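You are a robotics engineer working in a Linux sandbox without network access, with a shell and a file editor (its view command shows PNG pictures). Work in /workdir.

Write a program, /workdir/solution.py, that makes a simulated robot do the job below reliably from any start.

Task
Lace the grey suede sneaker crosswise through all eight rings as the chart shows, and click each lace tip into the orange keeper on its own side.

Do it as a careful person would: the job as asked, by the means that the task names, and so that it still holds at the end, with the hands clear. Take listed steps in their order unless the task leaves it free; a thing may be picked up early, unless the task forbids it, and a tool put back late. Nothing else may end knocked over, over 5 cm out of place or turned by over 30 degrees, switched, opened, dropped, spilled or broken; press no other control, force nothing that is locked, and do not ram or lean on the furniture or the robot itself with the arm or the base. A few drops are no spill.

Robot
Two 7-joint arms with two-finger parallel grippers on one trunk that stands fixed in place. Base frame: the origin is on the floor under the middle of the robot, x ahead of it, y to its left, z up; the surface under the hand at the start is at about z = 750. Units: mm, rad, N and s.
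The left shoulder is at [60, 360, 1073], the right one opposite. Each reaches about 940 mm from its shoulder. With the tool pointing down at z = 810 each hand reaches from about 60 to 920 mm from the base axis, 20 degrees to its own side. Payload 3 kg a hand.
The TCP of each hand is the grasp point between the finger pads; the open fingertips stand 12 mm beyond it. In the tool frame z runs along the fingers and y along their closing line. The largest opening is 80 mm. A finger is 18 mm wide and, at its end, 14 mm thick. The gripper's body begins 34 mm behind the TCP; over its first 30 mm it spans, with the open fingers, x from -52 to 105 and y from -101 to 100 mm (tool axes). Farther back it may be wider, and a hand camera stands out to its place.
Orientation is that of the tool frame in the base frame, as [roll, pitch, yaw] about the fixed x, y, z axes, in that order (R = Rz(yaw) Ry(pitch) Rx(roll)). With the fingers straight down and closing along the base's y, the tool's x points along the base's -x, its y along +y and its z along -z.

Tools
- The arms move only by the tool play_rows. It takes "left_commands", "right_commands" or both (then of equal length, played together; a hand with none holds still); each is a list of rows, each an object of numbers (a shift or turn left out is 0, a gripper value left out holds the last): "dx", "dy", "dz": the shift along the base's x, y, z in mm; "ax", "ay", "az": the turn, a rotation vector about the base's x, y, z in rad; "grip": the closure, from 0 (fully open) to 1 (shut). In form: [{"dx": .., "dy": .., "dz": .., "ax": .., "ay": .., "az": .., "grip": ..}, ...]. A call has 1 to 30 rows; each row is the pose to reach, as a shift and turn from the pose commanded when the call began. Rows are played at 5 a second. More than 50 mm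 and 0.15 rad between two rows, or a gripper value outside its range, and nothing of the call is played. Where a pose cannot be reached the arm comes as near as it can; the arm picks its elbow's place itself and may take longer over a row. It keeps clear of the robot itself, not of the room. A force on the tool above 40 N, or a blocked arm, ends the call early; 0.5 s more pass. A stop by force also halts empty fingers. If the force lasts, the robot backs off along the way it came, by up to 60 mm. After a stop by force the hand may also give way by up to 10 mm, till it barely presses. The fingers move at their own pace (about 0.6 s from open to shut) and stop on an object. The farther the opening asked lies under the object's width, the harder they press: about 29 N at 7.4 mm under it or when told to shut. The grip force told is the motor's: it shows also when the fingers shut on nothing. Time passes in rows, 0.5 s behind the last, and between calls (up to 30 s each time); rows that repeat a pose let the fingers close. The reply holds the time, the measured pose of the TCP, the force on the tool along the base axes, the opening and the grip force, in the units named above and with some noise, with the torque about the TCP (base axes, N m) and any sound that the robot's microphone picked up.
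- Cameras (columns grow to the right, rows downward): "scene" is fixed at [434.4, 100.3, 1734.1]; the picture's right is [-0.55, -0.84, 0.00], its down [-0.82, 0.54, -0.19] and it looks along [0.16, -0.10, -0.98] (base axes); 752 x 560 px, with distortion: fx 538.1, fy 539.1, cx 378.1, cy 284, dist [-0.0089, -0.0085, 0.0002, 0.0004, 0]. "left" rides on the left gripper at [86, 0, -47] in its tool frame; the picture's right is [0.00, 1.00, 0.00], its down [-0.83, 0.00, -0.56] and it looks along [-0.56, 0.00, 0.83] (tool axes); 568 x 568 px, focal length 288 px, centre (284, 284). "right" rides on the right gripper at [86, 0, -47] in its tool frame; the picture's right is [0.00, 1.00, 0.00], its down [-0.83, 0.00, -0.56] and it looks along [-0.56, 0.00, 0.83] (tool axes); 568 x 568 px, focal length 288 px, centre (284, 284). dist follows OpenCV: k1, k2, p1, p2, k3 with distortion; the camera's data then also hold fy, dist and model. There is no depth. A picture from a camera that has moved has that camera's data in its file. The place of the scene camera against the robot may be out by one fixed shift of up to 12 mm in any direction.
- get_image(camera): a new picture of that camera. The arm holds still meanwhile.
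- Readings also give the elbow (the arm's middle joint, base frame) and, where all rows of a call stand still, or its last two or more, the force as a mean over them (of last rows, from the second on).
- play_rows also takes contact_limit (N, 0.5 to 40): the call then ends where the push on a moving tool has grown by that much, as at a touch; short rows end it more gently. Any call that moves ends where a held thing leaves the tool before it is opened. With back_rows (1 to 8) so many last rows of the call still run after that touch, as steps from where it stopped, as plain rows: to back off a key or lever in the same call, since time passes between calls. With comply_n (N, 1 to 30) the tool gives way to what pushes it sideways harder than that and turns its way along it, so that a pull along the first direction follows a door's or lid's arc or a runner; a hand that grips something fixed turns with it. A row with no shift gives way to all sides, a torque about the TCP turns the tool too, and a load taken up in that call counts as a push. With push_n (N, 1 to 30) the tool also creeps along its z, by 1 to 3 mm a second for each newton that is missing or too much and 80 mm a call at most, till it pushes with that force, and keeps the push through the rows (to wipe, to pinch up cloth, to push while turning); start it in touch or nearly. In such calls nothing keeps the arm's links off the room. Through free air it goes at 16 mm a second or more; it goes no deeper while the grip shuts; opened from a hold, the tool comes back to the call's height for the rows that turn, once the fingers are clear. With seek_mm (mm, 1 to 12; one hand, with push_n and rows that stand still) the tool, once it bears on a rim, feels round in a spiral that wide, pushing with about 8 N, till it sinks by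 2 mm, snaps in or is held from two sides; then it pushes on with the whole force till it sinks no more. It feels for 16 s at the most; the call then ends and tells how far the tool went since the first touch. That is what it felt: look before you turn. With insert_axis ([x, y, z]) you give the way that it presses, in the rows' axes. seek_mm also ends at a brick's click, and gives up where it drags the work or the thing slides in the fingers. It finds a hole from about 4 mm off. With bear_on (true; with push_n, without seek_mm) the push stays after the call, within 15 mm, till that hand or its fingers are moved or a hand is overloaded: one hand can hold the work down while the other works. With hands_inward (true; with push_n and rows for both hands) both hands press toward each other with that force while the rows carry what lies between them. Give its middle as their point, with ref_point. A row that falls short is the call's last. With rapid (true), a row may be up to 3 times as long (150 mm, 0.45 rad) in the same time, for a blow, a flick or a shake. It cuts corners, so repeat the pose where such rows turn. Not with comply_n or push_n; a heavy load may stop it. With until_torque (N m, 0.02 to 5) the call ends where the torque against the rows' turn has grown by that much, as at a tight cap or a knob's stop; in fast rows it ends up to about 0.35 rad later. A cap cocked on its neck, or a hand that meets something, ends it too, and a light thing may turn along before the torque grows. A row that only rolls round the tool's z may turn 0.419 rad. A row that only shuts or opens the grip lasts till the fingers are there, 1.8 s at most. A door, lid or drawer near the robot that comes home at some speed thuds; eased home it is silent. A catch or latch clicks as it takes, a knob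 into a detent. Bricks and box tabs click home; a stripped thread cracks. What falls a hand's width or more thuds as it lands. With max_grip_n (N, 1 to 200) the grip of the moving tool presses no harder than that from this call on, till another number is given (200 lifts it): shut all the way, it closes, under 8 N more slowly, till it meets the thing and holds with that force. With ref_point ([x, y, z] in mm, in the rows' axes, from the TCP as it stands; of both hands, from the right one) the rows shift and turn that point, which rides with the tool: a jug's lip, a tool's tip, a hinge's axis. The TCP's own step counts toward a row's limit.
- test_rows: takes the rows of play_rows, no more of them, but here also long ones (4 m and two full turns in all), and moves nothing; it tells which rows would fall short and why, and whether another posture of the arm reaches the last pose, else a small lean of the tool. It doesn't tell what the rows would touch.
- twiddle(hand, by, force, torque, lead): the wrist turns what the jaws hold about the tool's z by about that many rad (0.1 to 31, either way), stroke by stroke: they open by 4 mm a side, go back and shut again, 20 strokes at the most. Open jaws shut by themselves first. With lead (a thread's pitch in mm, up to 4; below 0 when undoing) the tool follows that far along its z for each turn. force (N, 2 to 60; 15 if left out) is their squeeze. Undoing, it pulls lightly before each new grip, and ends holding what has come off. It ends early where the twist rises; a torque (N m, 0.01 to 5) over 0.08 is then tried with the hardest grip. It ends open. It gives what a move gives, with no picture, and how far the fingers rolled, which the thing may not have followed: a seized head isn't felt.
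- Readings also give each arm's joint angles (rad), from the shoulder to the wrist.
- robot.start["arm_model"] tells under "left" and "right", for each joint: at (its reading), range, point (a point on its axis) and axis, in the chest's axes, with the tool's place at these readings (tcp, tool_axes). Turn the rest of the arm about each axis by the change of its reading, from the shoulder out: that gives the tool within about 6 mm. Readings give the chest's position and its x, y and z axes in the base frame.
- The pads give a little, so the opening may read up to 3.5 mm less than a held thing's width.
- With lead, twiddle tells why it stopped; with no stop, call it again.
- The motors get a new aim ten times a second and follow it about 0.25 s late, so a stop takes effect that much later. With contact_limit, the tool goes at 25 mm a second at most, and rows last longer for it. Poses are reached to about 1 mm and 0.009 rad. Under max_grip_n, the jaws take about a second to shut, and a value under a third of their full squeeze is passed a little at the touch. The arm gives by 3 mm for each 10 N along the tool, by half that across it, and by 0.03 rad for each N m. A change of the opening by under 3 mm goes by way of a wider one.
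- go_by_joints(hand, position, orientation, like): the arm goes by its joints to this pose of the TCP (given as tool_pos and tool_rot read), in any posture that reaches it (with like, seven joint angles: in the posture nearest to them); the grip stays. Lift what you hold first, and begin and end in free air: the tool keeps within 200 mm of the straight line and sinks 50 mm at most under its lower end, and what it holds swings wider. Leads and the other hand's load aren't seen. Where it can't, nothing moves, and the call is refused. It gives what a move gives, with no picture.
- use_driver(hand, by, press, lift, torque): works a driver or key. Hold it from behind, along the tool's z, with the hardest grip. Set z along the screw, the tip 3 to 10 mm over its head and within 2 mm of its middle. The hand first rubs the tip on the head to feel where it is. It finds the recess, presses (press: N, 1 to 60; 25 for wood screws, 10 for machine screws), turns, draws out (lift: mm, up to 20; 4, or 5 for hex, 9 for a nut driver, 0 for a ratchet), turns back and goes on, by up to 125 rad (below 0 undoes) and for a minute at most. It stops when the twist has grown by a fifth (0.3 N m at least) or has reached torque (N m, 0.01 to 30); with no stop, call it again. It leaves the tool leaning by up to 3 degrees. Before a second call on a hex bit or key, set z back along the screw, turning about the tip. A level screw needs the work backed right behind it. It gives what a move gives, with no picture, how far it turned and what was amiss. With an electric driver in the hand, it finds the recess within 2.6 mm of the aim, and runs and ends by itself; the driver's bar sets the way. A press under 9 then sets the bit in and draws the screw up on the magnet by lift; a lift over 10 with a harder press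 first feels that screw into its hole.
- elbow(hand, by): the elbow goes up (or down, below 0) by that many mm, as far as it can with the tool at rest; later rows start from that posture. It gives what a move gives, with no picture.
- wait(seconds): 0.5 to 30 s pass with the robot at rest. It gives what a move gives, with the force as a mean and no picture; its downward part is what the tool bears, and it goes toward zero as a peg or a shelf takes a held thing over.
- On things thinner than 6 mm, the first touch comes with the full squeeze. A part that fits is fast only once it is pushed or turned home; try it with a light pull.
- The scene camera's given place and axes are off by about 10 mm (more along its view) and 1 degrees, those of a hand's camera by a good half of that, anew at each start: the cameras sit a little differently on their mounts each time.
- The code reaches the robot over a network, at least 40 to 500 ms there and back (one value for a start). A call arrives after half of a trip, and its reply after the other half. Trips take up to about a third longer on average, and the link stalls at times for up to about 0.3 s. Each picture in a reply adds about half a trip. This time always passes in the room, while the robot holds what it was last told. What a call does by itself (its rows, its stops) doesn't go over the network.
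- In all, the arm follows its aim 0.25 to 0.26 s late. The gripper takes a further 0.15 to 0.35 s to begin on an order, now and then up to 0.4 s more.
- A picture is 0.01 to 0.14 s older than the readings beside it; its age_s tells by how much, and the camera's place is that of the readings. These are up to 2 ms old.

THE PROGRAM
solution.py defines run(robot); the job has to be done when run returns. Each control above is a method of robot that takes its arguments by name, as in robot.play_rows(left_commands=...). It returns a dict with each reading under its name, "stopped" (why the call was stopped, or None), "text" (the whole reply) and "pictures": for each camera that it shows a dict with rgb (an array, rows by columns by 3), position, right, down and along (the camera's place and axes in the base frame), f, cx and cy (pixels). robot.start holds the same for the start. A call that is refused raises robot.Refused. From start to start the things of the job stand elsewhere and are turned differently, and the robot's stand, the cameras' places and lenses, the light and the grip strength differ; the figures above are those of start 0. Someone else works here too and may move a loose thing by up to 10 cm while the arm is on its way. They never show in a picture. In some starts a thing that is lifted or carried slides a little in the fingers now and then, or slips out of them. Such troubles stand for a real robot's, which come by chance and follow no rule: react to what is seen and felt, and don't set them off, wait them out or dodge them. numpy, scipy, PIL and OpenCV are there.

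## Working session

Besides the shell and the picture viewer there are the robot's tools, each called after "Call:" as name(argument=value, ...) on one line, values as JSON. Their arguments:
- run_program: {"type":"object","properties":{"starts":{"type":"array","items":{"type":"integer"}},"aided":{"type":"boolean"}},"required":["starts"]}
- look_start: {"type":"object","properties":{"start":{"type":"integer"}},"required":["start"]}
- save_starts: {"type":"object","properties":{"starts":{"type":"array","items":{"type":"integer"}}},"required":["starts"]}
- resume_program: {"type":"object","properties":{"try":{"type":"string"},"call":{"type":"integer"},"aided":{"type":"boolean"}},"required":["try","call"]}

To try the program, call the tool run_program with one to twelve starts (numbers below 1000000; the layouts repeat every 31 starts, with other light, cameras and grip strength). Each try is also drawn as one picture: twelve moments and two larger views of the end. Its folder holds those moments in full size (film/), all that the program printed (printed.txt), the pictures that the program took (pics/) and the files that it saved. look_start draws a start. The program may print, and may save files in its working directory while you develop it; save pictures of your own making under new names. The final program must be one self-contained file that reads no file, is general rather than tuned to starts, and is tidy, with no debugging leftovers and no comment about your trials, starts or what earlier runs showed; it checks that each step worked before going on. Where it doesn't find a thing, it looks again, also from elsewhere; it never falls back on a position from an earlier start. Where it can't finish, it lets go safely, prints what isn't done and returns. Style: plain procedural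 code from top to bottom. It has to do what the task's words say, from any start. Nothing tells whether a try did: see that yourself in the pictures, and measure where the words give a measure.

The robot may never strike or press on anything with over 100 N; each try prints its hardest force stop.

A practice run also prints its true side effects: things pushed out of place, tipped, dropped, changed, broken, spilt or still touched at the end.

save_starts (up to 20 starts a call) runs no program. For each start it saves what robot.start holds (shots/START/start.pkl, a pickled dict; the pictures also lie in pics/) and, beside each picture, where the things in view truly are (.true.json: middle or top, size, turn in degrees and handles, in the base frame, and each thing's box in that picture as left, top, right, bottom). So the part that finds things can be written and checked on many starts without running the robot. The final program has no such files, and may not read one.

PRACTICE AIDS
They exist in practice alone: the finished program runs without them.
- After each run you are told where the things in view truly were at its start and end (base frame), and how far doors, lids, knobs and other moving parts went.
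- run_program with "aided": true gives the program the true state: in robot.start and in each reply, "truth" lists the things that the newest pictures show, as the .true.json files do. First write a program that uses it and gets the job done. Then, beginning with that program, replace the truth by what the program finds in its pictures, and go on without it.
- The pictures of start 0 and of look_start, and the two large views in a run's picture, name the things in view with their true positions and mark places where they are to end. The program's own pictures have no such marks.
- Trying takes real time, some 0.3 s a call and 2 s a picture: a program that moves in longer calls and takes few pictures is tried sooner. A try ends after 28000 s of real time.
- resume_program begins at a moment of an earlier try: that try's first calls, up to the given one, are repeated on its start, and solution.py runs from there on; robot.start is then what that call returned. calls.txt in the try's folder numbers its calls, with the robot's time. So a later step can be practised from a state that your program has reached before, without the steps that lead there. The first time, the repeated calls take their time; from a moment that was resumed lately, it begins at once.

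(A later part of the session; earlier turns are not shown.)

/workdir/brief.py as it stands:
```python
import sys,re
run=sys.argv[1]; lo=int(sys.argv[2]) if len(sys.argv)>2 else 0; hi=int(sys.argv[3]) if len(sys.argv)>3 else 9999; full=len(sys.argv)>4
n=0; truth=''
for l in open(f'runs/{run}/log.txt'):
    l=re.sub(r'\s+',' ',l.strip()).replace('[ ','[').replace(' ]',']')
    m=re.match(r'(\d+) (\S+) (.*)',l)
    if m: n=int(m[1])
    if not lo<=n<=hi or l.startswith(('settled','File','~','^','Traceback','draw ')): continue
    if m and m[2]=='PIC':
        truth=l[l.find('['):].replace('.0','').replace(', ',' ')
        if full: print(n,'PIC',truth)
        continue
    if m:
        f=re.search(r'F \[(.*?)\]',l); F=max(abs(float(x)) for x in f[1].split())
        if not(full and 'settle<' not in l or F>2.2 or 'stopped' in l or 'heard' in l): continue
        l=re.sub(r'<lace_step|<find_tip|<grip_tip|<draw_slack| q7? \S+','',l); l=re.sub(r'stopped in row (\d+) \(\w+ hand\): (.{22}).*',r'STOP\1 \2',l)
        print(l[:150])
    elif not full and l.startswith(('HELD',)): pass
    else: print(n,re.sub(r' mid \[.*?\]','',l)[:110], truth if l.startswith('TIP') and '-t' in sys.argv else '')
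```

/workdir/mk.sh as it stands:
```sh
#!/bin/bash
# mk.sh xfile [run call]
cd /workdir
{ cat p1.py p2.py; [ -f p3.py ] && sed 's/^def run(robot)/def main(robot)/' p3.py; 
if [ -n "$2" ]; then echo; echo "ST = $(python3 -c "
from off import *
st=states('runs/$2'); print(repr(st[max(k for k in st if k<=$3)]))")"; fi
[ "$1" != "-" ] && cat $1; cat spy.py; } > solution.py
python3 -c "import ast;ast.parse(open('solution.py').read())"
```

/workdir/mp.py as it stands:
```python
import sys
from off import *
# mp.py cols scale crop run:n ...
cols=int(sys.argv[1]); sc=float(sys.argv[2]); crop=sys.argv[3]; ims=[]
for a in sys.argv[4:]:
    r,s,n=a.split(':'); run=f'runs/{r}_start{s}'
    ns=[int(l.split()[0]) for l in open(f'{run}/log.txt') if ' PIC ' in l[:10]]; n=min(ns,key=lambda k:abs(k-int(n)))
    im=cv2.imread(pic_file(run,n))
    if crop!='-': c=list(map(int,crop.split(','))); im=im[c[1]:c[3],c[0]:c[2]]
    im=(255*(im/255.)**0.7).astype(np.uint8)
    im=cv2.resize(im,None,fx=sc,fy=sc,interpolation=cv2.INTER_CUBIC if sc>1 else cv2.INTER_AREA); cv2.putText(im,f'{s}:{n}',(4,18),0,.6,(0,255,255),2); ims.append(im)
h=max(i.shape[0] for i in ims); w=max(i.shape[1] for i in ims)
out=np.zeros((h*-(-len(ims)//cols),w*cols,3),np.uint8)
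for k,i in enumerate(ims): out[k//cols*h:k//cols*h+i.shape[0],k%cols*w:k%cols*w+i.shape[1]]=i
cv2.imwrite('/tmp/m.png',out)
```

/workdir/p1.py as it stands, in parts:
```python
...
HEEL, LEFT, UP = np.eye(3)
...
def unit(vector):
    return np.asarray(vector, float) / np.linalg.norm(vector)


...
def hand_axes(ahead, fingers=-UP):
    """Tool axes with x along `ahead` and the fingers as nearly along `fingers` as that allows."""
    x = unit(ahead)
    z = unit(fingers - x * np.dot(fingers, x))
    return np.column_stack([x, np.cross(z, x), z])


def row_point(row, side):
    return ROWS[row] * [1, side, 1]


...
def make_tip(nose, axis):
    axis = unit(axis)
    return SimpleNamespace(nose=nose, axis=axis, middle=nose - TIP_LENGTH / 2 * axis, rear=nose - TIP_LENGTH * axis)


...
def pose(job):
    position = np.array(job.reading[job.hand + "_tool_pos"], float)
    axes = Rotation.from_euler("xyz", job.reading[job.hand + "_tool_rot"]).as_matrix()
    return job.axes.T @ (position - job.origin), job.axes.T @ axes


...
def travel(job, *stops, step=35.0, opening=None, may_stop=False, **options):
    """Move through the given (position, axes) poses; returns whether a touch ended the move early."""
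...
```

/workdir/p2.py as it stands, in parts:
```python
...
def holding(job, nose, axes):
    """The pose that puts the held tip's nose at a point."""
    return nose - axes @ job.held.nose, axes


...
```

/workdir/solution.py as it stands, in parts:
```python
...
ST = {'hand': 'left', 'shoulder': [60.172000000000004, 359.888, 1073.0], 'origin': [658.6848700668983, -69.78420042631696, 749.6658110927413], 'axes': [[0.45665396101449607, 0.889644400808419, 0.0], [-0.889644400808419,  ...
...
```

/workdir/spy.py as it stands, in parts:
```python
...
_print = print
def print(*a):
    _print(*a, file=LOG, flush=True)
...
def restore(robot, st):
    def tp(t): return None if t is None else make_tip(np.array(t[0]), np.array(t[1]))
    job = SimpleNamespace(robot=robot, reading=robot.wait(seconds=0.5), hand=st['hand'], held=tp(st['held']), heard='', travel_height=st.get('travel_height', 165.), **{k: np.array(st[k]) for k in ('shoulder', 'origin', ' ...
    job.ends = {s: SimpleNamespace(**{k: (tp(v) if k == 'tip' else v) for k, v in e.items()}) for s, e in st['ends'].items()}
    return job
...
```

```bash
cd /workdir && python3 brief.py 022_start25 325 350 f | cut -c1-130; python3 brief.py 022_start7 270 287 f | cut -c1-130
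```

```text
325 t705 set_opening<release<lay_down p [-102.6 160.1 16.] az 90 F [0.2 0.5 -0.3] w 14.4 g 0.0
326 t706 lay_down<draw_out p [-102.8 160.6 46.2] az 90 F [0.5 0.5 0.2] w 14.4 g 0.1
327 t708 tips_near p [-131.6 121.1 99.7] az 90 F [-0.1 0.5 0.2] w 14.4 g 0.2
328 PIC [([-279 206 3] 90) ([-103 173 3] 90)]
329 t710 tips_near p [-73.4 120.8 100.4] az 90 F [1. -0.6 0.1] w 14.4 g 0.0
330 PIC [([-280 206 3] 90) ([-105 185 3] 90)]
331 t712 tips_near p [-72.4 121.3 100.] az 90 F [0.4 -0.3 0.9] w 14.4 g 0.1
332 PIC [([-280 206 3] 90) ([-105 198 3] 90)]
333 t714 tips_near p [-133.6 121.1 99.8] az 90 F [-0.3 0. 0.1] w 14.4 g 0.0
334 PIC [([-281 208 3] 90) ([-109 203 3] 90)]
335 t716 tips_near p [-121.3 112.8 100.2] az 110 F [0.2 -0.1 0.5] w 14.4 g 0.0
336 PIC [([-282 208 3] 90) ([-103 208 3] 90)]
337 t719 tips_near p [-65.5 131.9 99.7] az 110 F [1.3 0.2 -1.] w 14.4 g 0.1
338 PIC [([-282 208 3] 90) ([-102 209 3] 90)]
339 t724 tips_near p [-72.8 139.3 164.9] az -32 F [0.5 -0. 0.3] w 30.6 g 0.1
340 t729 tips_near p [-79.5 146.3 164.8] az -175 F [-0.1 0.3 -0.2] w 30.6 g 0.0
341 t731 tips_near p [-80.6 148.4 100.4] az 178 F [-0.8 -0.7 0.2] w 30.6 g 0.0
342 PIC [([-282 208 3] 90) ([-102 209 3] 90)]
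343 t733 tips_near p [-82.6 147.7 100.4] az 178 F [-0.8 0.1 0.4] w 30.6 g 0.1
344 PIC [([-282 208 3] 90) ([-102 209 3] 90)]
345 t739 tips_near p [-80.8 147.6 164.6] az -34 F [0.5 0.5 -0.7] w 30.6 g 0.0
346 t744 tips_near p [-80.2 146.4 99.8] az 78 F [0.4 -0.3 0.] w 30.6 g 0.1
347 PIC [([-282 208 3] 90) ([-102 209 3] 90)]
348 t746 tips_near p [-136.2 149.9 100.4] az 78 F [-0.3 -0.1 0.6] w 30.6 g 0.2
349 PIC [([-282 208 3] 90) ([-102 209 3] 90)]
349 TIP -1 rings 1 nose [-112.3 222.1 2.5] axis [-62. 79. -1.] len 36.0 
349 Trying again: a lace tip lies where the hand cannot take it. 
350 t748 let_go p [-135.7 149.8 100.] az 78 F [-0.1 -0.2 0.6] w 30.6 g 0.0
270 t465 grip_tip p [-26.9 127.3 12.7] az 86 F [-0.8 0.2 0.] w 4.7 g 8.0
271 t466 grip_tip p [-26.9 127.3 12.7] az 86 F [-0.2 0.7 0.7] w 4.3 g 33.0
271 HELD [32.9 0. 9.6] [100. 0. -0.] 
272 t473 draw_slack p [-28.7 127. 159.4] az 86 F [-0.8 1. 1.] w 4.3 g 33.1
273 t480 draw_slack p [-34.1 123.6 307.9] az 86 F [0.1 0.3 -0.6] w 4.3 g 33.3
274 t484 draw_slack p [-40.1 123.5 396.7] az 86 F [0.7 0.4 -0.2] w 4.3 g 33.1
275 t488 draw_slack p [-40.5 122.1 424.2] az 86 F [-0.9 -2. -1.8] w 4.3 g 32.9 STOP17 the force on the tool 
275 DRAWN 4 len 323 
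276 t496 lay_down p [-90.2 163.4 259.4] az 94 F [-0.8 -0.4 0.4] w 4.3 g 33.2
277 t503 lay_down p [-120.4 195.2 89.2] az 99 F [0.3 -0.3 0.1] w 4.3 g 32.9
278 t509 lay_down p [-129.9 265.3 23.6] az 99 F [0.6 0.1 0.3] w 4.3 g 32.8
279 t511 lay_down p [-131.5 267.1 14.5] az 99 F [-0.2 0.5 -0.1] w 4.3 g 32.3
280 t512 set_opening<release<lay_down p [-131.6 267.2 14.5] az 99 F [1.4 0.2 -0.4] w 13.8 g 0.0
281 t513 lay_down p [-131.9 267.2 44.7] az 99 F [0.6 -0.3 0.] w 13.8 g 0.0
282 t519 tips_near p [-123.2 75.1 165.5] az -44 F [-0.7 0.4 0.] w 29.9 g 0.0
283 t524 tips_near p [-115. -103.5 99.2] az -180 F [0.7 0.3 0.] w 29.9 g 0.1
284 PIC [([-134 283 3] 90) ([-139 -136 3] 90)]
285 t526 tips_near p [-116.1 -165.2 99.7] az -180 F [-0.2 -0. 0.2] w 29.9 g 0.0
286 PIC [([-134 283 3] 90) ([-139 -136 3] 90)]
286 TIP -1 rings 0 nose [-157.3 -135.1 3.2] axis [-100. -0. 0.] len 35.2 
287 t528 grip_tip p [-124.6 -134.8 26.6] az -156 F [-0.3 -0.5 -0.5] w 29.9 g 0.0
```

```bash
cd /workdir && python3 brief.py 022_start9 600 632 f | cut -c1-130; python3 mp.py 3 0.9 - 022:9:582 022:9:607 022:9:611 022:9:613 022:9:616 022:9:634
```

```text
600 t1119 set_opening p [-198.9 269.9 14.9] az -64 F [0.5 -0.3 -0.3] w 10.7 g 0.0
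601 t1120 lower_fingers p [-201. 270.9 14.] az -63 F [0.1 -0.2 -0.2] w 10.7 g 0.0 STOP3 the force on the tool 
602 t1123 grip_tip p [-200.9 270.9 14.] az -63 F [0.7 0. 0.6] w 4.5 g 9.0
603 t1124 grip_tip p [-200.9 270.9 14.] az -63 F [0.5 -0.3 -0.2] w 4.3 g 40.5
603 HELD [-27. 0. 17.4] [-98. -0. 20.] 
604 t1127 p [-200.4 271.1 150.] az -63 F [-0.3 -0.2 0.8] w 4.3 g 41.3
605 t1131 click_in p [-44.3 119.8 250.8] az -59 F [0.3 1.3 0.] w 4.3 g 41.0
606 t1132 survey_shoe<click_in p [-46. 58.2 234.5] az -59 F [-0.8 0. -0.4] w 4.3 g 40.8
607 PIC [([-52 67 220] 78) ([0 -11 133] 0)]
608 t1134 survey_shoe<click_in p [-45.5 57.7 234.2] az -59 F [0.3 -0.2 0.2] w 4.3 g 41.0
609 PIC [([-51 67 220] 78) ([0 -11 133] 0)]
610 t1135 survey_shoe<click_in p [-21.2 57.3 235.8] az -59 F [0.5 -0.2 0.7] w 4.3 g 40.8
611 PIC [([-26 67 222] 78) ([0 -11 133] 0)]
612 t1137 survey_shoe<click_in p [-61. 57.4 234.9] az -59 F [0.2 0. 0.1] w 4.3 g 40.9
613 PIC [([-66 66 221] 78) ([0 -11 133] 0)]
613 Trying again: the keeper is not where it was. 
614 t1139 let_go p [-60.8 57.3 235.] az -59 F [-0.5 -0.3 0.3] w 4.3 g 41.0
615 t1143 free_spot<let_go p [-70.6 147.3 243.8] az 153 F [1. 0. -0.6] w 4.3 g 40.5
616 t1146 free_spot<let_go p [-75. 183.8 247.1] az 90 F [-0.1 0.8 -0.5] w 4.3 g 41.4
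617 PIC [([-75 173 233] 78) ([0 -11 133] 0)]
618 t1152 lay_down<let_go p [-52.3 134.5 234.5] az -124 F [0.1 -0.6 -0.9] w 4.3 g 40.8
619 t1159 lay_down<let_go p [-45.6 130.1 95.9] az -78 F [-1.7 -0.2 -1.1] w 4.3 g 40.8 STOP30 the force on the tool 
620 t1161 lay_down<let_go p [-44.3 122.5 106.7] az -78 F [-0.4 0.6 -1.2] w 4.3 g 41.2
621 t1162 lay_down<let_go p [-45.6 119.9 95.] az -78 F [-0.5 1.2 1.1] w 4.3 g 41.4 STOP4 the force on the tool 
622 t1164 lay_down<let_go p [-43.9 111.8 105.5] az -78 F [-0.1 -0.5 -0.8] w 4.3 g 41.1
623 t1165 lay_down<let_go p [-43.5 110.2 103.6] az -78 F [0.2 1. 0.1] w 4.3 g 41.0 STOP2 the force on the tool 
624 t1167 lay_down<let_go p [-41.1 103.1 113.1] az -78 F [0.8 0.8 -0.6] w 4.3 g 40.9
625 t1168 lay_down<let_go p [-41.7 103.8 107.8] az -78 F [-0.9 0.3 1.2] w 4.3 g 41.0 STOP3 the force on the tool 
626 t1169 lay_down<let_go p [-39.2 96.8 117.9] az -78 F [-0.3 -0.6 -0.1] w 4.3 g 40.9
627 t1171 lay_down<let_go p [-41.6 104.2 107.4] az -78 F [-0.1 -0.2 -0.2] w 4.3 g 41.1 STOP5 the force on the tool 
628 t1173 lay_down<let_go p [-40.3 95.8 118.6] az -78 F [-1.4 -0.4 -0.3] w 4.3 g 40.9
629 t1174 set_opening<release<lay_down p [-40.2 95.8 118.5] az -78 F [-0.2 -0.4 0.] w 14.0 g 0.0
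630 t1175 lay_down<let_go p [-39.4 95.2 147.9] az -78 F [0.7 0.3 0.6] w 14.0 g 0.0
631 t1176 set_opening<let_go p [-39.4 95.3 147.8] az -78 F [-0.2 0.4 0.1] w 14.0 g 0.1
632 t1178 let_go p [-38.7 87.3 176.6] az -78 F [0.9 0. -0.1] w 14.0 g 0.2
```

View /tmp/m.png

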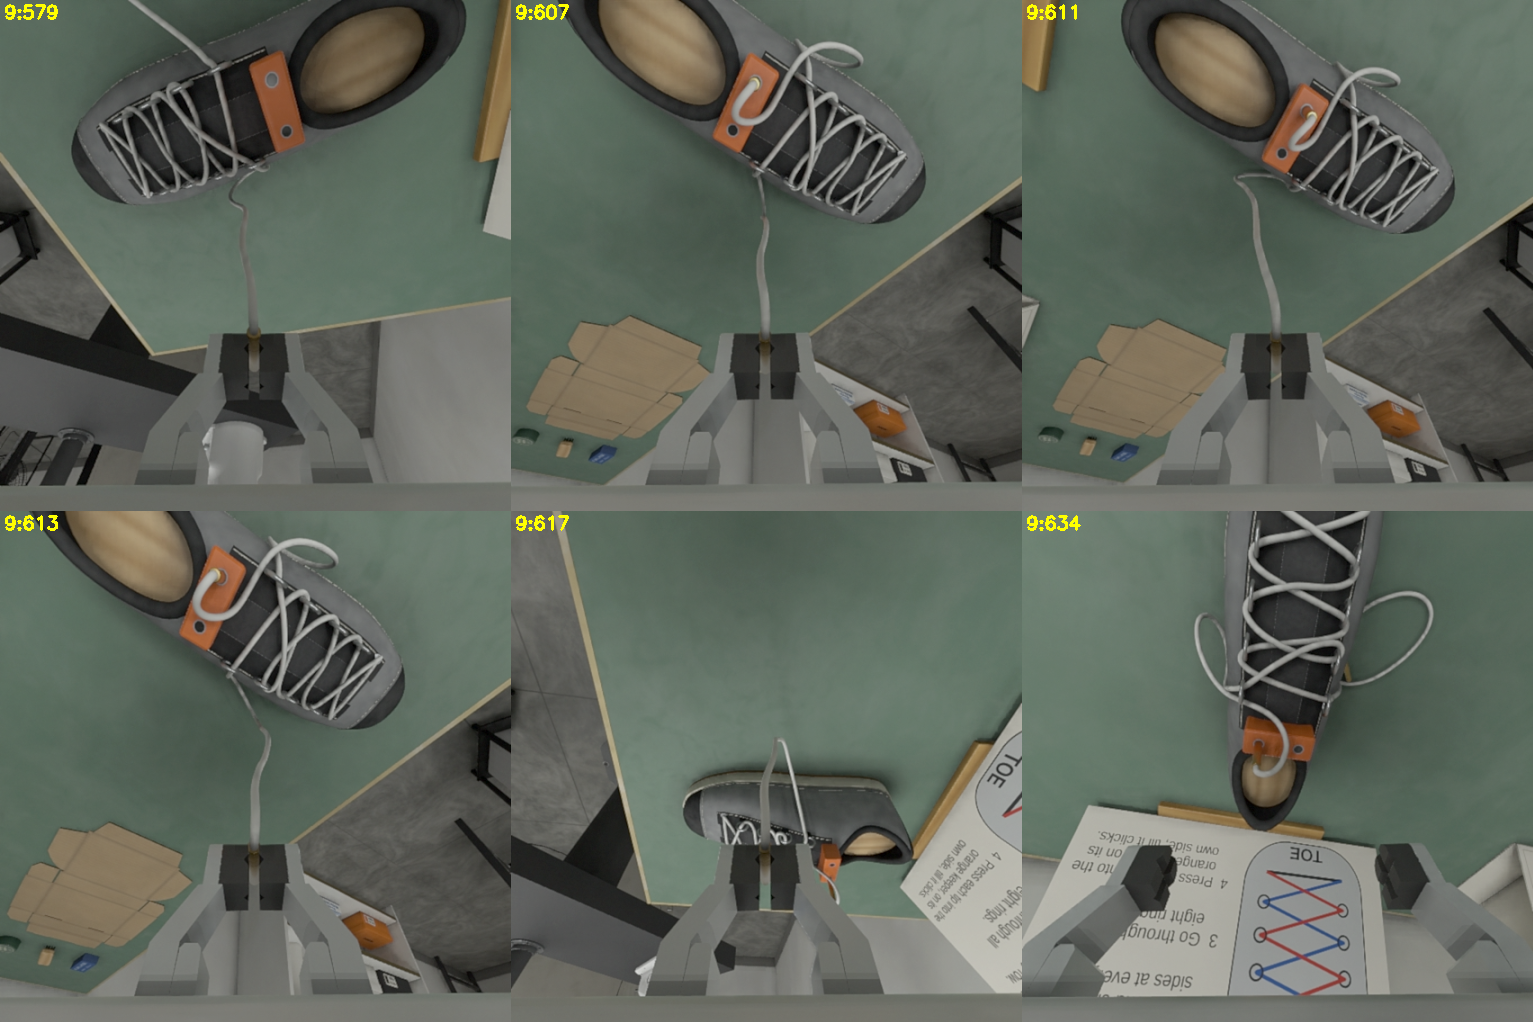

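```bash
cd /workdir && python3 brief.py 022_start12 104 124 f | cut -c1-130;  python3 brief.py 022_start12 322 345 f | cut -c1-130; python3 brief.py 022_start12 58 62 f | cut -c1-150
```

```text
104 PIC [([-79 26 89] 94) ([-141 -135 4] 90)]
105 t203 tips_near p [-113.6 8. 134.] az 78 F [0.3 0.6 0.1] w 8.3 g 0.1
106 PIC [([-79 26 89] 94) ([-141 -135 4] 90)]
106 TIP 1 rings 1 nose [-73.4 43.5 89.4] axis [20. 98. 8.] len 35.5 
107 t205 free_spot<draw_out p [-89.6 125.5 227.9] az 90 F [0.8 -0.4 -0.8] w 8.3 g 0.0
108 PIC [([-79 26 89] 94) ([-141 -135 4] 90)]
109 t208 grip_tip<draw_out p [-81.7 42.9 116.8] az 90 F [0.7 -0.1 0.] w 15.9 g 0.2
111 t213 lower_fingers p [-75.1 41.2 97.2] az 90 F [0.2 0.2 0.] w 15.9 g 0.1
112 t214 lower_fingers p [-77.1 42. 95.4] az 90 F [0.2 -0.3 0.3] w 15.9 g 0.1
113 t218 grip_tip<draw_out p [-77.3 42.2 95.2] az 90 F [0.4 0. -1.] w 3.8 g 7.9
114 t219 grip_tip<draw_out p [-77.2 42.2 95.2] az 90 F [0.1 -0.1 -1.] w 3.7 g 33.9
114 HELD [1.3 0. 6.5] [100. 0. -3.] 
115 t220 draw_out p [-73.9 45.3 98.4] az 77 F [-0.2 0.1 -1.7] w 3.7 g 34.0
116 t223 draw_out p [-70.8 62.9 100.3] az 77 F [-0. -0.1 0.] w 3.7 g 34.1 STOP9 the force on the tool 
117 t225 draw_out p [-70. 60.3 99.7] az 77 F [-3.5 2.6 -2.4] w 3.7 g 34.2
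118 t226 draw_out p [-69.9 60. 99.5] az 77 F [-2.8 -0.6 -2.2] w 3.7 g 34.0 STOP3 the force on the tool 
119 t227 draw_out p [-71.4 57.9 102.4] az 77 F [0.4 1.9 -2.9] w 3.7 g 33.9
120 t229 draw_out p [-71.9 59.7 101.9] az 77 F [0.4 2.3 -2.5] w 3.7 g 33.8 STOP3 the force on the tool 
121 t230 draw_out p [-70.8 57.1 98.4] az 77 F [-0.7 0.1 0.6] w 3.7 g 34.3
122 t234 draw_out p [-66. 90.3 99.4] az 77 F [-0.4 0.5 0.2] w 3.7 g 34.3
123 t240 lay_down<draw_out p [-102.5 154.3 26.4] az 102 F [0.3 -0.5 0.1] w 3.7 g 33.9
124 t242 lay_down<draw_out p [-106.1 160.1 16.5] az 102 F [-0.5 0.4 1.] w 3.7 g 34.0
322 PIC [([-216 233 4] 90) ([-105 28 79] 87)]
323 t660 tips_near p [-137.5 12. 128.6] az 75 F [-0.6 -0.4 0.5] w 8.1 g 0.2
324 PIC [([-216 233 4] 90) ([-105 28 79] 87)]
324 TIP -1 rings 0 nose [-99.1 45.2 77.1] axis [25. 97. -4.] len 36.2 
325 t662 free_spot<draw_out p [-86.9 125.2 224.5] az 90 F [0.3 -0. 0.2] w 8.1 g 0.1
326 PIC [([-216 233 4] 90) ([-105 28 79] 87)]
327 t665 grip_tip<draw_out p [-109.8 43. 107.4] az 89 F [-0.5 -0.1 0.4] w 17.4 g 0.0
329 t670 lower_fingers p [-103.8 41.5 86.5] az 90 F [-1. -0.8 -0.3] w 17.4 g 0.1
330 t671 lower_fingers p [-103.4 43. 85.1] az 89 F [0.1 -0.1 -0.7] w 17.4 g 0.0
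331 t673 lower_fingers p [-103.3 42.9 84.3] az 89 F [-0.1 0.7 0.] w 17.4 g 0.1 STOP2 the force on the tool 
332 t675 grip_tip<draw_out p [-103.6 43. 84.4] az 89 F [0. -0.2 0.5] w 4.6 g 8.2
333 t676 grip_tip<draw_out p [-103.6 43. 84.4] az 89 F [-0.5 0.4 -0.6] w 4.2 g 33.6
333 HELD [2.6 0. 8.1] [100. 0. 7.] 
334 t678 draw_out p [-100.4 46.1 89.5] az 79 F [-0.7 1.7 -1.2] w 4.2 g 34.4
335 t680 draw_out p [-98.9 54.1 90.] az 79 F [-0.4 1. -1.4] w 4.2 g 33.7 STOP5 the force on the tool 
336 t681 draw_out p [-97.1 57.1 90.7] az 78 F [-3.2 1. -3.7] w 4.2 g 33.6
337 t683 draw_out p [-94.1 63.7 92.7] az 78 F [-1.3 2.6 -2.9] w 4.2 g 34.2 STOP5 the force on the tool 
338 t685 draw_out p [-99.9 53.7 93.1] az 79 F [0.7 0.9 -2.7] w 4.2 g 33.7
339 t686 draw_out p [-100.2 55.9 93.3] az 79 F [0.9 1. -3.] w 4.2 g 34.4 STOP3 the force on the tool 
340 t688 draw_out p [-98.2 55.3 89.3] az 79 F [0. -0.4 -0.9] w 4.2 g 33.5
341 t690 draw_out p [-96.1 65.6 88.9] az 79 F [-0.1 0.1 0.3] w 4.2 g 33.9 STOP6 the force on the tool 
342 t692 draw_out p [-98.9 56.5 91.2] az 79 F [1. 0.7 0.4] w 4.2 g 33.3
343 t696 draw_out p [-90.9 86.6 92.8] az 79 F [0.1 1. 0.4] w 4.2 g 34.4
344 t702 lay_down<draw_out p [-167.8 141.6 22.2] az 120 F [0.2 0. 0.1] w 4.2 g 33.8
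345 t704 lay_down<draw_out p [-171. 142.3 13.1] az 120 F [0. 0.5 0.7] w 4.1 g 34.0
58 t107 draw_out p [-91.8 -88.9 91.] az -76 F [-0. -0.3 0.1] w 3.3 g 34.0
59 t115 lay_down<draw_out p [-103.5 -208.9 21.3] az -90 F [-0.6 0. 0.1] w 3.3 g 34.1
60 t117 lay_down<draw_out p [-102.4 -212.3 13.2] az -90 F [0.9 -0.9 -0.1] w 3.3 g 33.7
61 t118 set_opening<release<lay_down p [-102.5 -212.5 13.2] az -90 F [0.2 -0.3 1.5] w 13.3 g 0.1 STOP1 the force on the tool 
62 t120 lay_down<draw_out p [-102.2 -212.2 42.3] az -90 F [0.1 0.6 0.7] w 13.3 g 0.1
```

```bash
cd /workdir && cat > x7.py <<'E'


def main(robot):
    job = restore(robot, ST)
    end = job.ends[1]; side = -end.side; ring = row_point(end.rings + 1, side)
    job.held = make_tip(np.array([1.3, 0, 6.5]), np.array([1, 0, -.03]))
    def show(tag):
        r = robot.get_image(camera=job.hand); p, R = pose(job)
        for t in r['truth']:
            if 'tip' in t['name'] and t['centre'][2] > 800:
                c = job.axes.T @ (np.array(t['centre']) - job.origin)
                _print(tag, 'true', c, 'turn', round(t.get('turn', 0) - np.degrees(np.arctan2(job.axes[1, 0], job.axes[0, 0]))), t.get('tilt'), 'model', p + R @ job.held.middle, (R @ job.held.axis * 100).round(), 'F', job.axes.T @ robot.wait(seconds=1)[job.hand + '_force'])
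    show('grip')
    way = unit(side * LEFT + 0.22 * HEEL + 0.08 * UP)
    axes = hand_axes(way, 0.25 * HEEL - UP) @ hand_axes(job.held.axis, UP).T
    centre = ring + 0.8 * HEEL + 0.5 * UP
    for out in (20, 27, 33, 37, 42):
        travel(job, holding(job, centre + out * way, axes), step=3); show(out)
E
./mk.sh x7.py 022_start12 114; grep -o "'turn[a-z]*'" -r shots/0/pics/*scene.true.json | head -1; head -c 600 shots/0/pics/000_scene.true.json
```

```text
{"time_s": 0.0, "things": [{"name": "white shoelace", "centre": [752.0, 16.0, 757.0], "corners": [[722.0, 100.0, 753.0], [625.0, 57.0, 816.0], [789.0, -80.0, 752.0], [853.0, -14.0, 752.0]], "top_z": 818.0, "box": [280, 165, 353, 283]}, {"name": "brass lace tip", "centre": [714.0, 116.0, 753.0], "size": [5.0, 5.0, 36.0], "yaw": -153.0, "tilt": 90, "foot_top_z": [750.0, 755.0], "box": [275, 257, 287, 274]}, {"name": "white shoelace", "centre": [534.0, -96.0, 757.0], "corners": [[482.0, -23.0, 753.0], [499.0, -196.0, 752.0], [591.0, -183.0, 752.0], [575.0, 31.0, 816.0]], "top_z": 818.0, "box": [3
```

Call:
resume_program(try="022_start12", call=114, aided=true)

```text
start 12: the program ran to its end; ended at 242 s after 18 calls; force stops 1, the hardest at 40 N; side effects: lace tip left is still touched; picture: runs/025_start12/film.png
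truly, at the start (base frame, mm): white shoelace middle [736.0, -109.0, 757.0]; brass lace tip middle [706.0, -6.0, 753.0], turned -157.0 degrees; white shoelace middle [510.0, -204.0, 757.0]; brass lace tip middle [457.0, -110.0, 753.0], turned -157.0 degrees; grey suede sneaker middle [619.0, -147.0, 812.0], turned -157.0 degrees
truly, at the end (base frame, mm): white shoelace middle [572.0, -108.0, 791.0]; brass lace tip middle [655.0, -103.0, 844.0], turned 99.0 degrees; white shoelace middle [510.0, -204.0, 757.0]; brass lace tip middle [457.0, -110.0, 753.0], turned -157.0 degrees; grey suede sneaker middle [619.0, -148.0, 812.0], turned -157.0 degrees; lacing chart middle [885.0, -312.0, 892.0], turned -126.0 degrees; brown card box lid flap middle [884.0, 183.0, 751.0], turned to 0.0 degrees (shut 90.0, open 0.0)
truly, parts that move: brown card box lid flap turns from 90 (shut) to 0 (open) degrees: 0 at the start, 0 to 0 on the way, 0 at the end; brown card box lid turns from 90 (shut) to 0 (open) degrees: 0 at the start, 0 to 0 on the way, 0 at the end; brown card box left lid wing turns from 90 (shut) to 0 (open) degrees: 0 at the start, 0 to 0 on the way, 0 at the end; brown card box right lid wing turns from 90 (shut) to 0 (open) degrees: 0 at the start, 0 to 0 on the way, 0 at the end; brown card box back wall turns from 90 (shut) to 0 (open) degrees: -0 at the start, -0 to -0 on the way, -0 at the end; brown card box left back ear turns from 90 (shut) to 0 (open) degrees: 0 at the start, 0 to 0 on the way, 0 at the end
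grip true [-76.1  25.8  90.7] turn 67 88 model [-75.6  25.3  88.4] [ -1. 100.   3.] F [ 1.2 -0.5  0.2]
20 true [-75.8  28.9  92.7] turn 67 90 model [-75.5  29.8  90.7] [21. 97.  7.] F [-1.9  1.  -2. ]
27 true [-75.   36.2  92.7] turn 67 91 model [-74.1  36.5  91. ] [22. 97.  9.] F [-0.4  0.4  0.4]
33 true [-74.9  41.5  94.7] turn 67 91 model [-73.8  42.2  92.4] [22. 97.  7.] F [-0.8 -1.1 -2.6]
37 true [-73.   46.2  94.7] turn 67 92 model [-72.4  46.4  93. ] [22. 97.  8.] F [-1.2  0.5 -1.4]
42 true [-71.1  50.8  94.7] turn 67 92 model [-70.6  51.   92.4] [21. 97.  8.] F [ 0.8 -0.2 -0.6]
calls 18 cpu 1
```

```bash
cd /workdir && cat > /tmp/f.py <<'E'
import sys,re,numpy as np
for run in sys.argv[1:]:
    L=[re.sub(r'\s+',' ',l) for l in open(f'runs/{run}/log.txt')]
    out=[]
    for i,l in enumerate(L):
        if 'HELD' in l and re.match(r'\d+ t\S+ draw_out p',L[i+1]):
            h=[float(x) for x in re.findall(r'-?[\d.]+',l)]
            F=np.array([float(x) for x in re.search(r'F \[(.*?)\]',L[i+1])[1].split()]); w=float(re.search(r' w (\S+)',L[i+1])[1])
            n=0
            for x in L[i+1:]:
                if ' draw_out p' not in x: break
                n+='stopped' in x
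            out.append(f"[x{h[0]:.0f} z{h[2]:.0f} s{h[5]:.0f} w{w} F{F[0]:.0f},{F[2]:.0f}{' STOP%d'%n if n else ''}]")
    print(run,' '.join(out))
E
python3 /tmp/f.py 022_start{0,12,7,25,3,9} 020_start{0,17,12,7}
```

```text
022_start0 [x4 z6 s4 w4.2 F-0,-0] [x2 z8 s-5 w3.5 F1,0] [x4 z7 s-0 w4.6 F0,0] [x4 z8 s3 w4.1 F-0,1]
022_start12 [x2 z6 s-10 w3.3 F0,0] [x1 z6 s-3 w3.7 F-0,-2 STOP3] [x1 z9 s11 w3.9 F-0,0 STOP3] [x3 z8 s10 w4.3 F0,-1] [x3 z8 s7 w4.2 F-1,-1 STOP4] [x0 z7 s-3 w3.5 F-1,-1 STOP2] [x1 z7 s3 w3.2 F-0,0] [x4 z8 s9 w4.4 F0,-2 STOP3]
022_start7 [x2 z6 s-13 w3.5 F-0,-0] [x2 z7 s-2 w4.3 F0,-0] [x-0 z7 s2 w3.7 F0,1] [x2 z7 s5 w4.3 F-0,-1] [x3 z8 s6 w4.1 F-0,1] [x1 z6 s-1 w3.6 F0,-1] [x3 z8 s5 w4.3 F0,-0] [x3 z7 s5 w4.6 F1,0]
022_start25 [x1 z7 s-4 w3.8 F0,0] [x2 z6 s-0 w4.5 F0,0] [x2 z7 s-0 w3.8 F0,-1] [x2 z7 s5 w4.1 F-0,0] [x2 z8 s5 w4.6 F0,0]
022_start3 [x1 z6 s-7 w3.7 F-0,-1 STOP2] [x2 z8 s2 w3.4 F-0,0] [x2 z7 s7 w4.1 F-0,0] [x6 z8 s7 w4.1 F-0,0] [x4 z7 s8 w4.6 F-0,1] [x2 z7 s-2 w4.0 F0,0 STOP3] [x3 z8 s4 w4.3 F1,0] [x2 z9 s9 w4.3 F0,-0 STOP1]
022_start9 [x2 z8 s8 w3.6 F1,0] [x1 z7 s-7 w4.0 F-0,1] [x2 z8 s7 w3.9 F1,1] [x3 z7 s8 w4.1 F-0,-0] [x1 z7 s-4 w4.0 F-0,-1] [x3 z7 s6 w5.0 F-0,-1] [x1 z7 s7 w4.9 F-0,0] [x1 z8 s8 w4.2 F0,-0]
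020_start0 [x4 z7 s-0 w4.5 F1,-0] [x3 z7 s0 w4.7 F-1,-1] [x4 z7 s1 w4.5 F-3,-1] [x5 z8 s5 w4.3 F0,0] [x5 z6 s3 w4.4 F-0,-0] [x5 z6 s2 w4.0 F-1,-1 STOP1] [x4 z8 s6 w4.3 F0,-0 STOP1] [x4 z12 s8 w4.4 F-0,-1]
020_start17 [x2 z7 s1 w4.6 F-0,-0] [x2 z7 s4 w3.8 F-0,1] [x4 z9 s5 w4.4 F-0,1] [x4 z7 s7 w4.5 F0,0] [x3 z8 s5 w4.2 F0,-0] [x2 z7 s5 w4.5 F-1,0] [x4 z7 s5 w4.3 F0,0] [x5 z10 s22 w4.4 F-0,1]
020_start12 [x2 z7 s-2 w3.9 F1,-0] [x-1 z6 s1 w3.6 F-2,-1]
020_start7 [x1 z7 s-0 w3.6 F1,0]
```

```bash
cd /workdir && grep -E "^(116|118|61) " runs/022_start12/log.txt | cut -c100-700; grep -E "^(80) " runs/022_start7/log.txt | cut -c1-700;  python3 brief.py 022_start7 76 83 f | cut -c1-120; grep -E "^(661|669) " runs/022_start9/log.txt | cut -c1-600
```

```text
1 q 1.1,0.7,-0.1,1.4 stopped in row 1 (left hand): the force on the tool passed its limit at 40 N (the readings are from after the stop); the commanded pose is now the measured one ['stopped in row 1 (left hand): the force on the tool passed its limit at 40 N (the readings are from after the stop); the commanded pose is now the measured one']
opped in row 9 (left hand): the force on the tool changed by as much as was asked; the commanded pose now lies on the row's line, as far along as the tool got ["stopped in row 9 (left hand): the force on the tool changed by as much as was asked; the commanded pose now lies on the row's line, as far along as the tool got"]
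opped in row 3 (left hand): the force on the tool changed by as much as was asked; the commanded pose now lies on the row's line, as far along as the tool got ["stopped in row 3 (left hand): the force on the tool changed by as much as was asked; the commanded pose now lies on the row's line, as far along as the tool got"]
80 t117 lower_fingers<grip_tip<grip_tip p [-100.1 -178.7   12.7] az -92 F [0.  0.8 0.2] w 10.8 g 0.1 q -0.2,0.4,0.3,-0.3 stopped in row 3 (right hand): the force on the tool passed its limit at 40 N (the readings are from after the stop); the commanded pose is now the measured one ['stopped in row 3 (right hand): the force on the tool passed its limit at 40 N (the readings are from after the stop); the commanded pose is now the measured one']
77 t114 lower_fingers p [-99.8 -178. 15.2] az -92 F [-0.7 -1. -0.3] w 21.8 g 0.1
78 t115 lower_fingers p [-99.6 -178.6 14.] az -92 F [0.3 0.8 0.2] w 21.8 g 0.1
79 t116 set_opening p [-99.6 -178.6 14.1] az -92 F [0. -0.4 -0.4] w 10.8 g 0.0
80 t117 lower_fingers p [-100.1 -178.7 12.7] az -92 F [0. 0.8 0.2] w 10.8 g 0.1 STOP3 the force on the tool 
81 t120 grip_tip p [-100.2 -178.8 12.8] az -92 F [0.2 0.7 0.4] w 4.9 g 8.2
82 t121 grip_tip p [-100.2 -178.8 12.8] az -92 F [0.2 -0.5 -0.3] w 3.9 g 33.8
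82 HELD [32.5 -0. 10.] [100. -0. -1.] 
83 t128 draw_slack p [-100.1 -176. 159.5] az -92 F [-0.2 -0.7 0.5] w 3.9 g 33.1
661 t1219 tips_near<find_tip<find_tip p [ -9.1  70.  123.4] az 160 F [-0.5  0.4 -0.9] w 34.9 g 0.0 q 0.3,1.1,0.1,-0.6 stopped in row 5 (left hand): the force on the tool passed its limit at 46 N (the readings are from after the stop); the commanded pose is now the measured one ['stopped in row 5 (left hand): the force on the tool passed its limit at 46 N (the readings are from after the stop); the commanded pose is now the measured one']
669 t1230 tips_near<find_tip<find_tip p [ -6.2  62.8 137.1] az -150 F [-0.4 -1.4  0.7] w 80.1 g 0.0 q 0.4,1.0,-0.0,0.3 stopped in row 4 (left hand): the force on the tool passed its limit at 40 N (the readings are from after the stop); the commanded pose is now the measured one ['stopped in row 4 (left hand): the force on the tool passed its limit at 40 N (the readings are from after the stop); the commanded pose is now the measured one']
```

```bash
cd /workdir && for r in runs/0{1[5-9],2[0-2]}_*; do grep -hE "slipped|slid in" $r/log.txt 2>/dev/null | sed "s|^|$(basename $r) |"; done | cut -c1-100; cat > /tmp/h.py <<'E'
import sys,re,glob
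for f in sorted(glob.glob('runs/0*/log.txt')):
    if int(f[5:8])<15: continue
    L=[re.sub(r'\s+',' ',l) for l in open(f)]
    g=None
    for i,l in enumerate(L):
        m=re.match(r'(\d+) t\S+ (\S*) ?p \[(.*?)\].* w (\S+) g (\S+)',l)
        if m:
            if g and 2.6<g[0]<6 and float(m[4])<2.6: print(f[5:-8],m[1],m[2][:20],m[3],'before w,g',g)
            g=(float(m[4]),float(m[5]))
    hs=[l.split()[1] for l in L if l.startswith('hold')]
    if hs: print('    ',f[5:-8],'hold',' '.join(hs))
E
python3 /tmp/h.py
```

```text
016_start9 Trying again: the tip has slid in the fingers.
018_start0 The tip could not be laid down: the tip slipped out of the fingers.
018_start3 Trying again: the tip has slid in the fingers.
018_start3 Trying again: the tip has slid in the fingers.
018_start3 Trying again: the tip has slid in the fingers.
018_start9 Trying again: the tip slipped out of the fingers.
019_start17 Trying again: the tip slipped out of the fingers.
019_start25 Trying again: the tip has slid in the fingers.
020_start12 Trying again: the tip has slid in the fingers.
022_start9 Trying again: the tip has slid in the fingers.
     016_start0 hold [4.4 [0.2 [0. [-0.3 [2.2 [-1.4 [-0.2 [-1.5 [0.8 [-0.5 [0.5 [-0.1 [0.2 [-0.3 [0.4 [0.3 [0.5 [-0. [-0.1 [0.2 [-0.1 [-0.4
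     016_start17 hold [-1.2 [ [-3.3 [ [ [-0.2 [-0.2
     016_start21 hold [ [-0.8 [-0.4 [0.3 [ [-1.2 [
     016_start25 hold [2. [1.5 [0.6 [1.8 [-1.4 [2.3 [-1.5 [ [-0.7 [0.6 [-0.3 [ [1.6 [-0.3 [ [0.6 [
     016_start7 hold [ [1.9 [0.3 [ [1.4 [-0.9 [0.2 [0.2 [-0.1 [2.3 [0.3 [ [0.6 [1.4 [ [2.5 [0.6 [0.4
     016_start9 hold [ [-2.4 [ [-0.8 [-0.4 [ [-1.5 [-0.1 [1.1 [0.7 [0.6 [1. [-2.1 [0.7 [-0.6 [-1. [0.7 [-0.1
     018_start0 hold [2.3 [-0.2 [-0.7 [-1.7 [ [-1.6 [ [0.7
     018_start12 hold [ [-1.7 [1.8 [1. [-0.3 [ [2.8 [-1.6 [2.
     018_start17 hold [-1.1 [-1.1
     018_start21 hold [ [-1.9 [2.1 [-2.5 [2.2 [1.6 [-0.8 [
     018_start25 hold [0.9 [-0.4 [ [-1.3
     018_start3 hold [ [1.8
     018_start7 hold [1.2 [0.5 [0.4 [-0.1 [ [0.6 [-0.2
     018_start9 hold [ [-1.8
     019_start0 hold 0.25 -2.25
     019_start12 hold 6.5 0.25 3.0 -0.75 5.25 0.5 -0.75 2.75
019_start17 324 lay_down<shift_tip -166.7 -180.4 17.5 before w,g (4.2, 5.8)
     019_start17 hold 0.25 -0.75 -1.25 -1.0 -0.5 0.25 -0.75 -0.75
     019_start21 hold 2.75 -3.0 4.0 -1.5 0.75 1.0 -2.0 2.25
     019_start25 hold 4.5 -0.25 2.5 -0.25 1.5 8.75
     019_start7 hold 4.5 -1.0 -1.25 0.75
     020_start0 hold 2.75 0.5 -0.25 -0.75 2.5 0.0 0.75 -0.75
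     020_start12 hold 4.5 0.75 1.5 -inf 1.75
     020_start17 hold -0.25 -1.0 -1.25 -0.75 -1.0 -1.0 -0.25 0.0
     020_start25 hold 0.75
     020_start3 hold 0.25
     020_start7 hold 0.75
     022_start0 hold 1.0 -0.75 -2.25 0.75 2.75
     022_start12 hold 5.5 0.75 2.0 -2.75 3.75 3.25 2.0 -3.25 -3.0 2.0
     022_start25 hold 1.25 -1.75 1.5 0.0 1.5
     022_start3 hold 0.75 1.5 1.25 0.75 4.25 -0.75 3.25 -2.5
     022_start7 hold 1.5 -1.5 2.25 -1.0 2.75 -0.75 0.5 -1.5
     022_start9 hold 4.75 -10.0 -3.25 3.25 -3.75 0.75 2.5 -2.5 3.75
```

```bash
cd /workdir && python3 brief.py 022_start9 636 680 f | cut -c1-110 | grep -v shoe; python3 brief.py 022_start9 74 90 f | cut -c1-110;  python3 mp.py 3 0.8 - 022:9:660 022:9:655 022:9:87
```

```text
636 PIC [([-31 64 3] 90) ([0 -11 133] 0)]
638 PIC [([-31 64 3] 90) ([0 -11 133] 0)]
639 t1191 tips_near p [-14. 87.7 156.1] az 102 F [-0.2 -0.1 0.1] w 29.9 g 0.0
640 PIC [([-31 64 3] 90) ([0 -11 133] 0)]
641 t1193 tips_near p [-65.1 80.1 156.] az 102 F [0.3 -0.5 -0.4] w 29.9 g 0.2
642 PIC [([-31 64 3] 90) ([0 -11 133] 0)]
643 t1198 tips_near p [-28.4 96.5 102.2] az -145 F [-0.6 0.1 -0.3] w 29.9 g 0.1
644 PIC [([-31 64 3] 90) ([0 -11 133] 0)]
645 t1200 tips_near p [-4.2 48.9 148.1] az -145 F [0.6 -0.2 0.] w 29.9 g 0.1
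646 PIC [([-31 64 3] 90) ([0 -11 133] 0)]
647 t1202 tips_near p [-2.4 48.1 148.8] az -145 F [-0.1 -0.5 0.2] w 29.9 g 0.0
648 PIC [([-31 64 3] 90) ([0 -11 133] 0)]
649 t1203 tips_near p [-27.9 100.6 98.7] az -145 F [-0.4 -0.7 -0.4] w 29.9 g 0.1
650 PIC [([-31 64 3] 90) ([0 -11 133] 0)]
651 t1207 tips_near p [-58.5 88.8 101.1] az -95 F [-0.2 -0.6 0.5] w 29.9 g 0.0
652 PIC [([-31 64 3] 90) ([0 -11 133] 0)]
653 t1209 tips_near p [-6.9 81.7 99.4] az -95 F [-0.7 -0.6 0.] w 29.9 g 0.0
654 PIC [([-31 64 3] 90) ([0 -11 133] 0)]
655 t1214 tips_near p [-8.8 76.5 100.9] az 165 F [0.1 0.3 -0.6] w 29.9 g 0.1
656 PIC [([-31 64 3] 90) ([0 -11 133] 0)]
657 t1216 tips_near p [-15. 25.4 150.4] az 165 F [0.5 -0.2 0.7] w 29.9 g 0.0
658 PIC [([-31 64 3] 90) ([0 -11 133] 0)]
659 t1218 tips_near p [-18.1 25.5 148.3] az 160 F [0.6 0.4 -0.2] w 29.9 g 0.1
660 PIC [([-31 64 3] 90) ([0 -11 133] 0)]
661 t1219 tips_near p [-9.1 70. 123.4] az 160 F [-0.5 0.4 -0.9] w 34.9 g 0.0 STOP5 the force on the tool 
661 Trying again: the arm was stopped: stopped in row 5 (left hand): the force on the tool passed its limit at
662 t1221 let_go p [-8.2 67.8 125.1] az 159 F [-0.3 -0.1 -0.3] w 31.9 g 0.1
663 t1222 set_opening<let_go p [-8.2 67.8 125.1] az 159 F [0.4 0.8 0.6] w 14.1 g 0.1
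664 t1224 let_go p [-8.1 67.6 154.2] az 159 F [-0.2 -0.3 0.2] w 14.1 g 0.1
666 PIC [([-31 64 3] 90) ([1 -11 133] 0)]
667 t1228 tips_near p [-0.4 47.9 150.] az -150 F [0.4 0. -0.1] w 80.1 g 0.0
668 PIC [([-32 64 3] 90) ([-0 -11 133] 0)]
669 t1230 tips_near p [-6.2 62.8 137.1] az -150 F [-0.4 -1.4 0.7] w 80.1 g 0.0 STOP4 the force on the tool 
669 Trying again: the arm was stopped: stopped in row 4 (left hand): the force on the tool passed its limit at
670 t1231 let_go p [-6.1 62.8 137.2] az -150 F [0.4 0.7 0.] w 80.1 g 0.0
671 t1233 set_opening<let_go p [-6.1 62.6 137.1] az -150 F [0.4 0.3 -0.4] w 14.2 g 0.1
672 t1234 let_go p [-4.8 62.6 168.3] az -150 F [0.7 0.4 -0.8] w 14.2 g 0.1
674 PIC [([-32 64 3] 90) ([-0 -11 133] 0)]
675 t1238 tips_near p [-1.1 45.7 149.5] az -150 F [0.1 -0.7 0.5] w 80.1 g 0.0
676 PIC [([-32 64 3] 90) ([-0 -11 133] 0)]
677 t1240 tips_near p [-7.7 59.7 137.5] az -150 F [0.3 -0.4 -0.4] w 80.1 g 0.1 STOP4 the force on the tool 
677 Trying again: the arm was stopped: stopped in row 4 (left hand): the force on the tool passed its limit at
678 t1241 let_go p [-7.5 59.6 137.5] az -150 F [0.7 0.6 -0.3] w 80.1 g 0.1
679 t1243 set_opening<let_go p [-7.5 59.6 137.5] az -150 F [-0.2 0.1 -0.1] w 14.2 g 0.0
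680 t1244 let_go p [-7.9 59.6 167.6] az -150 F [-0.2 -0.3 0.5] w 14.2 g 0.0
74 t116 set_opening p [-102.8 -179.4 14.] az -90 F [0.3 -0.6 0.3] w 10.7 g 0.1
75 t117 lower_fingers p [-102.7 -179.1 12.7] az -90 F [-0.6 -0.6 1.3] w 10.7 g 0.0 STOP3 the force on the tool
76 t119 grip_tip p [-102.7 -179.2 12.8] az -90 F [0.1 -0. 0.] w 4.7 g 9.9
77 t120 grip_tip p [-102.7 -179.2 12.8] az -90 F [-0. -0.1 0.7] w 4.0 g 41.3
77 HELD [33. 0. 8.7] [100. -0. 5.] 
78 t127 draw_slack p [-102.1 -176.8 158.4] az -90 F [0.3 -0. 0.2] w 4.0 g 41.2
79 t134 draw_slack p [-96.4 -150.1 306.8] az -90 F [-0.3 -0.6 0.2] w 4.0 g 40.9
80 t140 draw_slack p [-90.5 -125. 451.] az -90 F [0.6 -0.2 -0.7] w 4.0 g 41.3
81 t142 draw_slack p [-91.2 -123.9 466.6] az -90 F [-0.7 -1. -0.4] w 4.0 g 40.8
81 DRAWN 1 len 391 
82 t147 put_through p [-98.7 -144.1 270.7] az 128 F [1. 0.8 0.5] w 4.0 g 40.9
83 t149 put_through p [-100.6 -149.2 215.3] az 87 F [0.9 -1.1 -0.2] w 4.0 g 41.2
84 t151 survey_shoe<put_through p [-83.1 -59.8 205.5] az 87 F [-0.4 0.4 -0.1] w 4.0 g 41.2
85 PIC [([-83 -56 195] 90) ([-140 -133 3] 90)]
85 shoe [-0.2 0.2 0.] -0.05 0.4 
86 t154 put_through p [-95.2 -6.7 123.3] az 87 F [-0.6 -0.1 0.3] w 4.0 g 40.4
87 PIC [([-92 -6 113] 76) ([-140 -133 3] 90)]
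87 hold -10.0 
87 Trying again: the tip has slid in the fingers. 
88 t156 let_go p [-95.1 -6.7 123.5] az 87 F [-0.2 -0.7 0.1] w 4.0 g 41.4
89 t162 free_spot<let_go p [-77. -156.6 236.9] az -125 F [0.4 0.2 0.5] w 4.0 g 40.5
90 t163 free_spot<let_go p [-75.6 -184.8 245.6] az -100 F [0. 0.1 0.2] w 4.0 g 41.1
```

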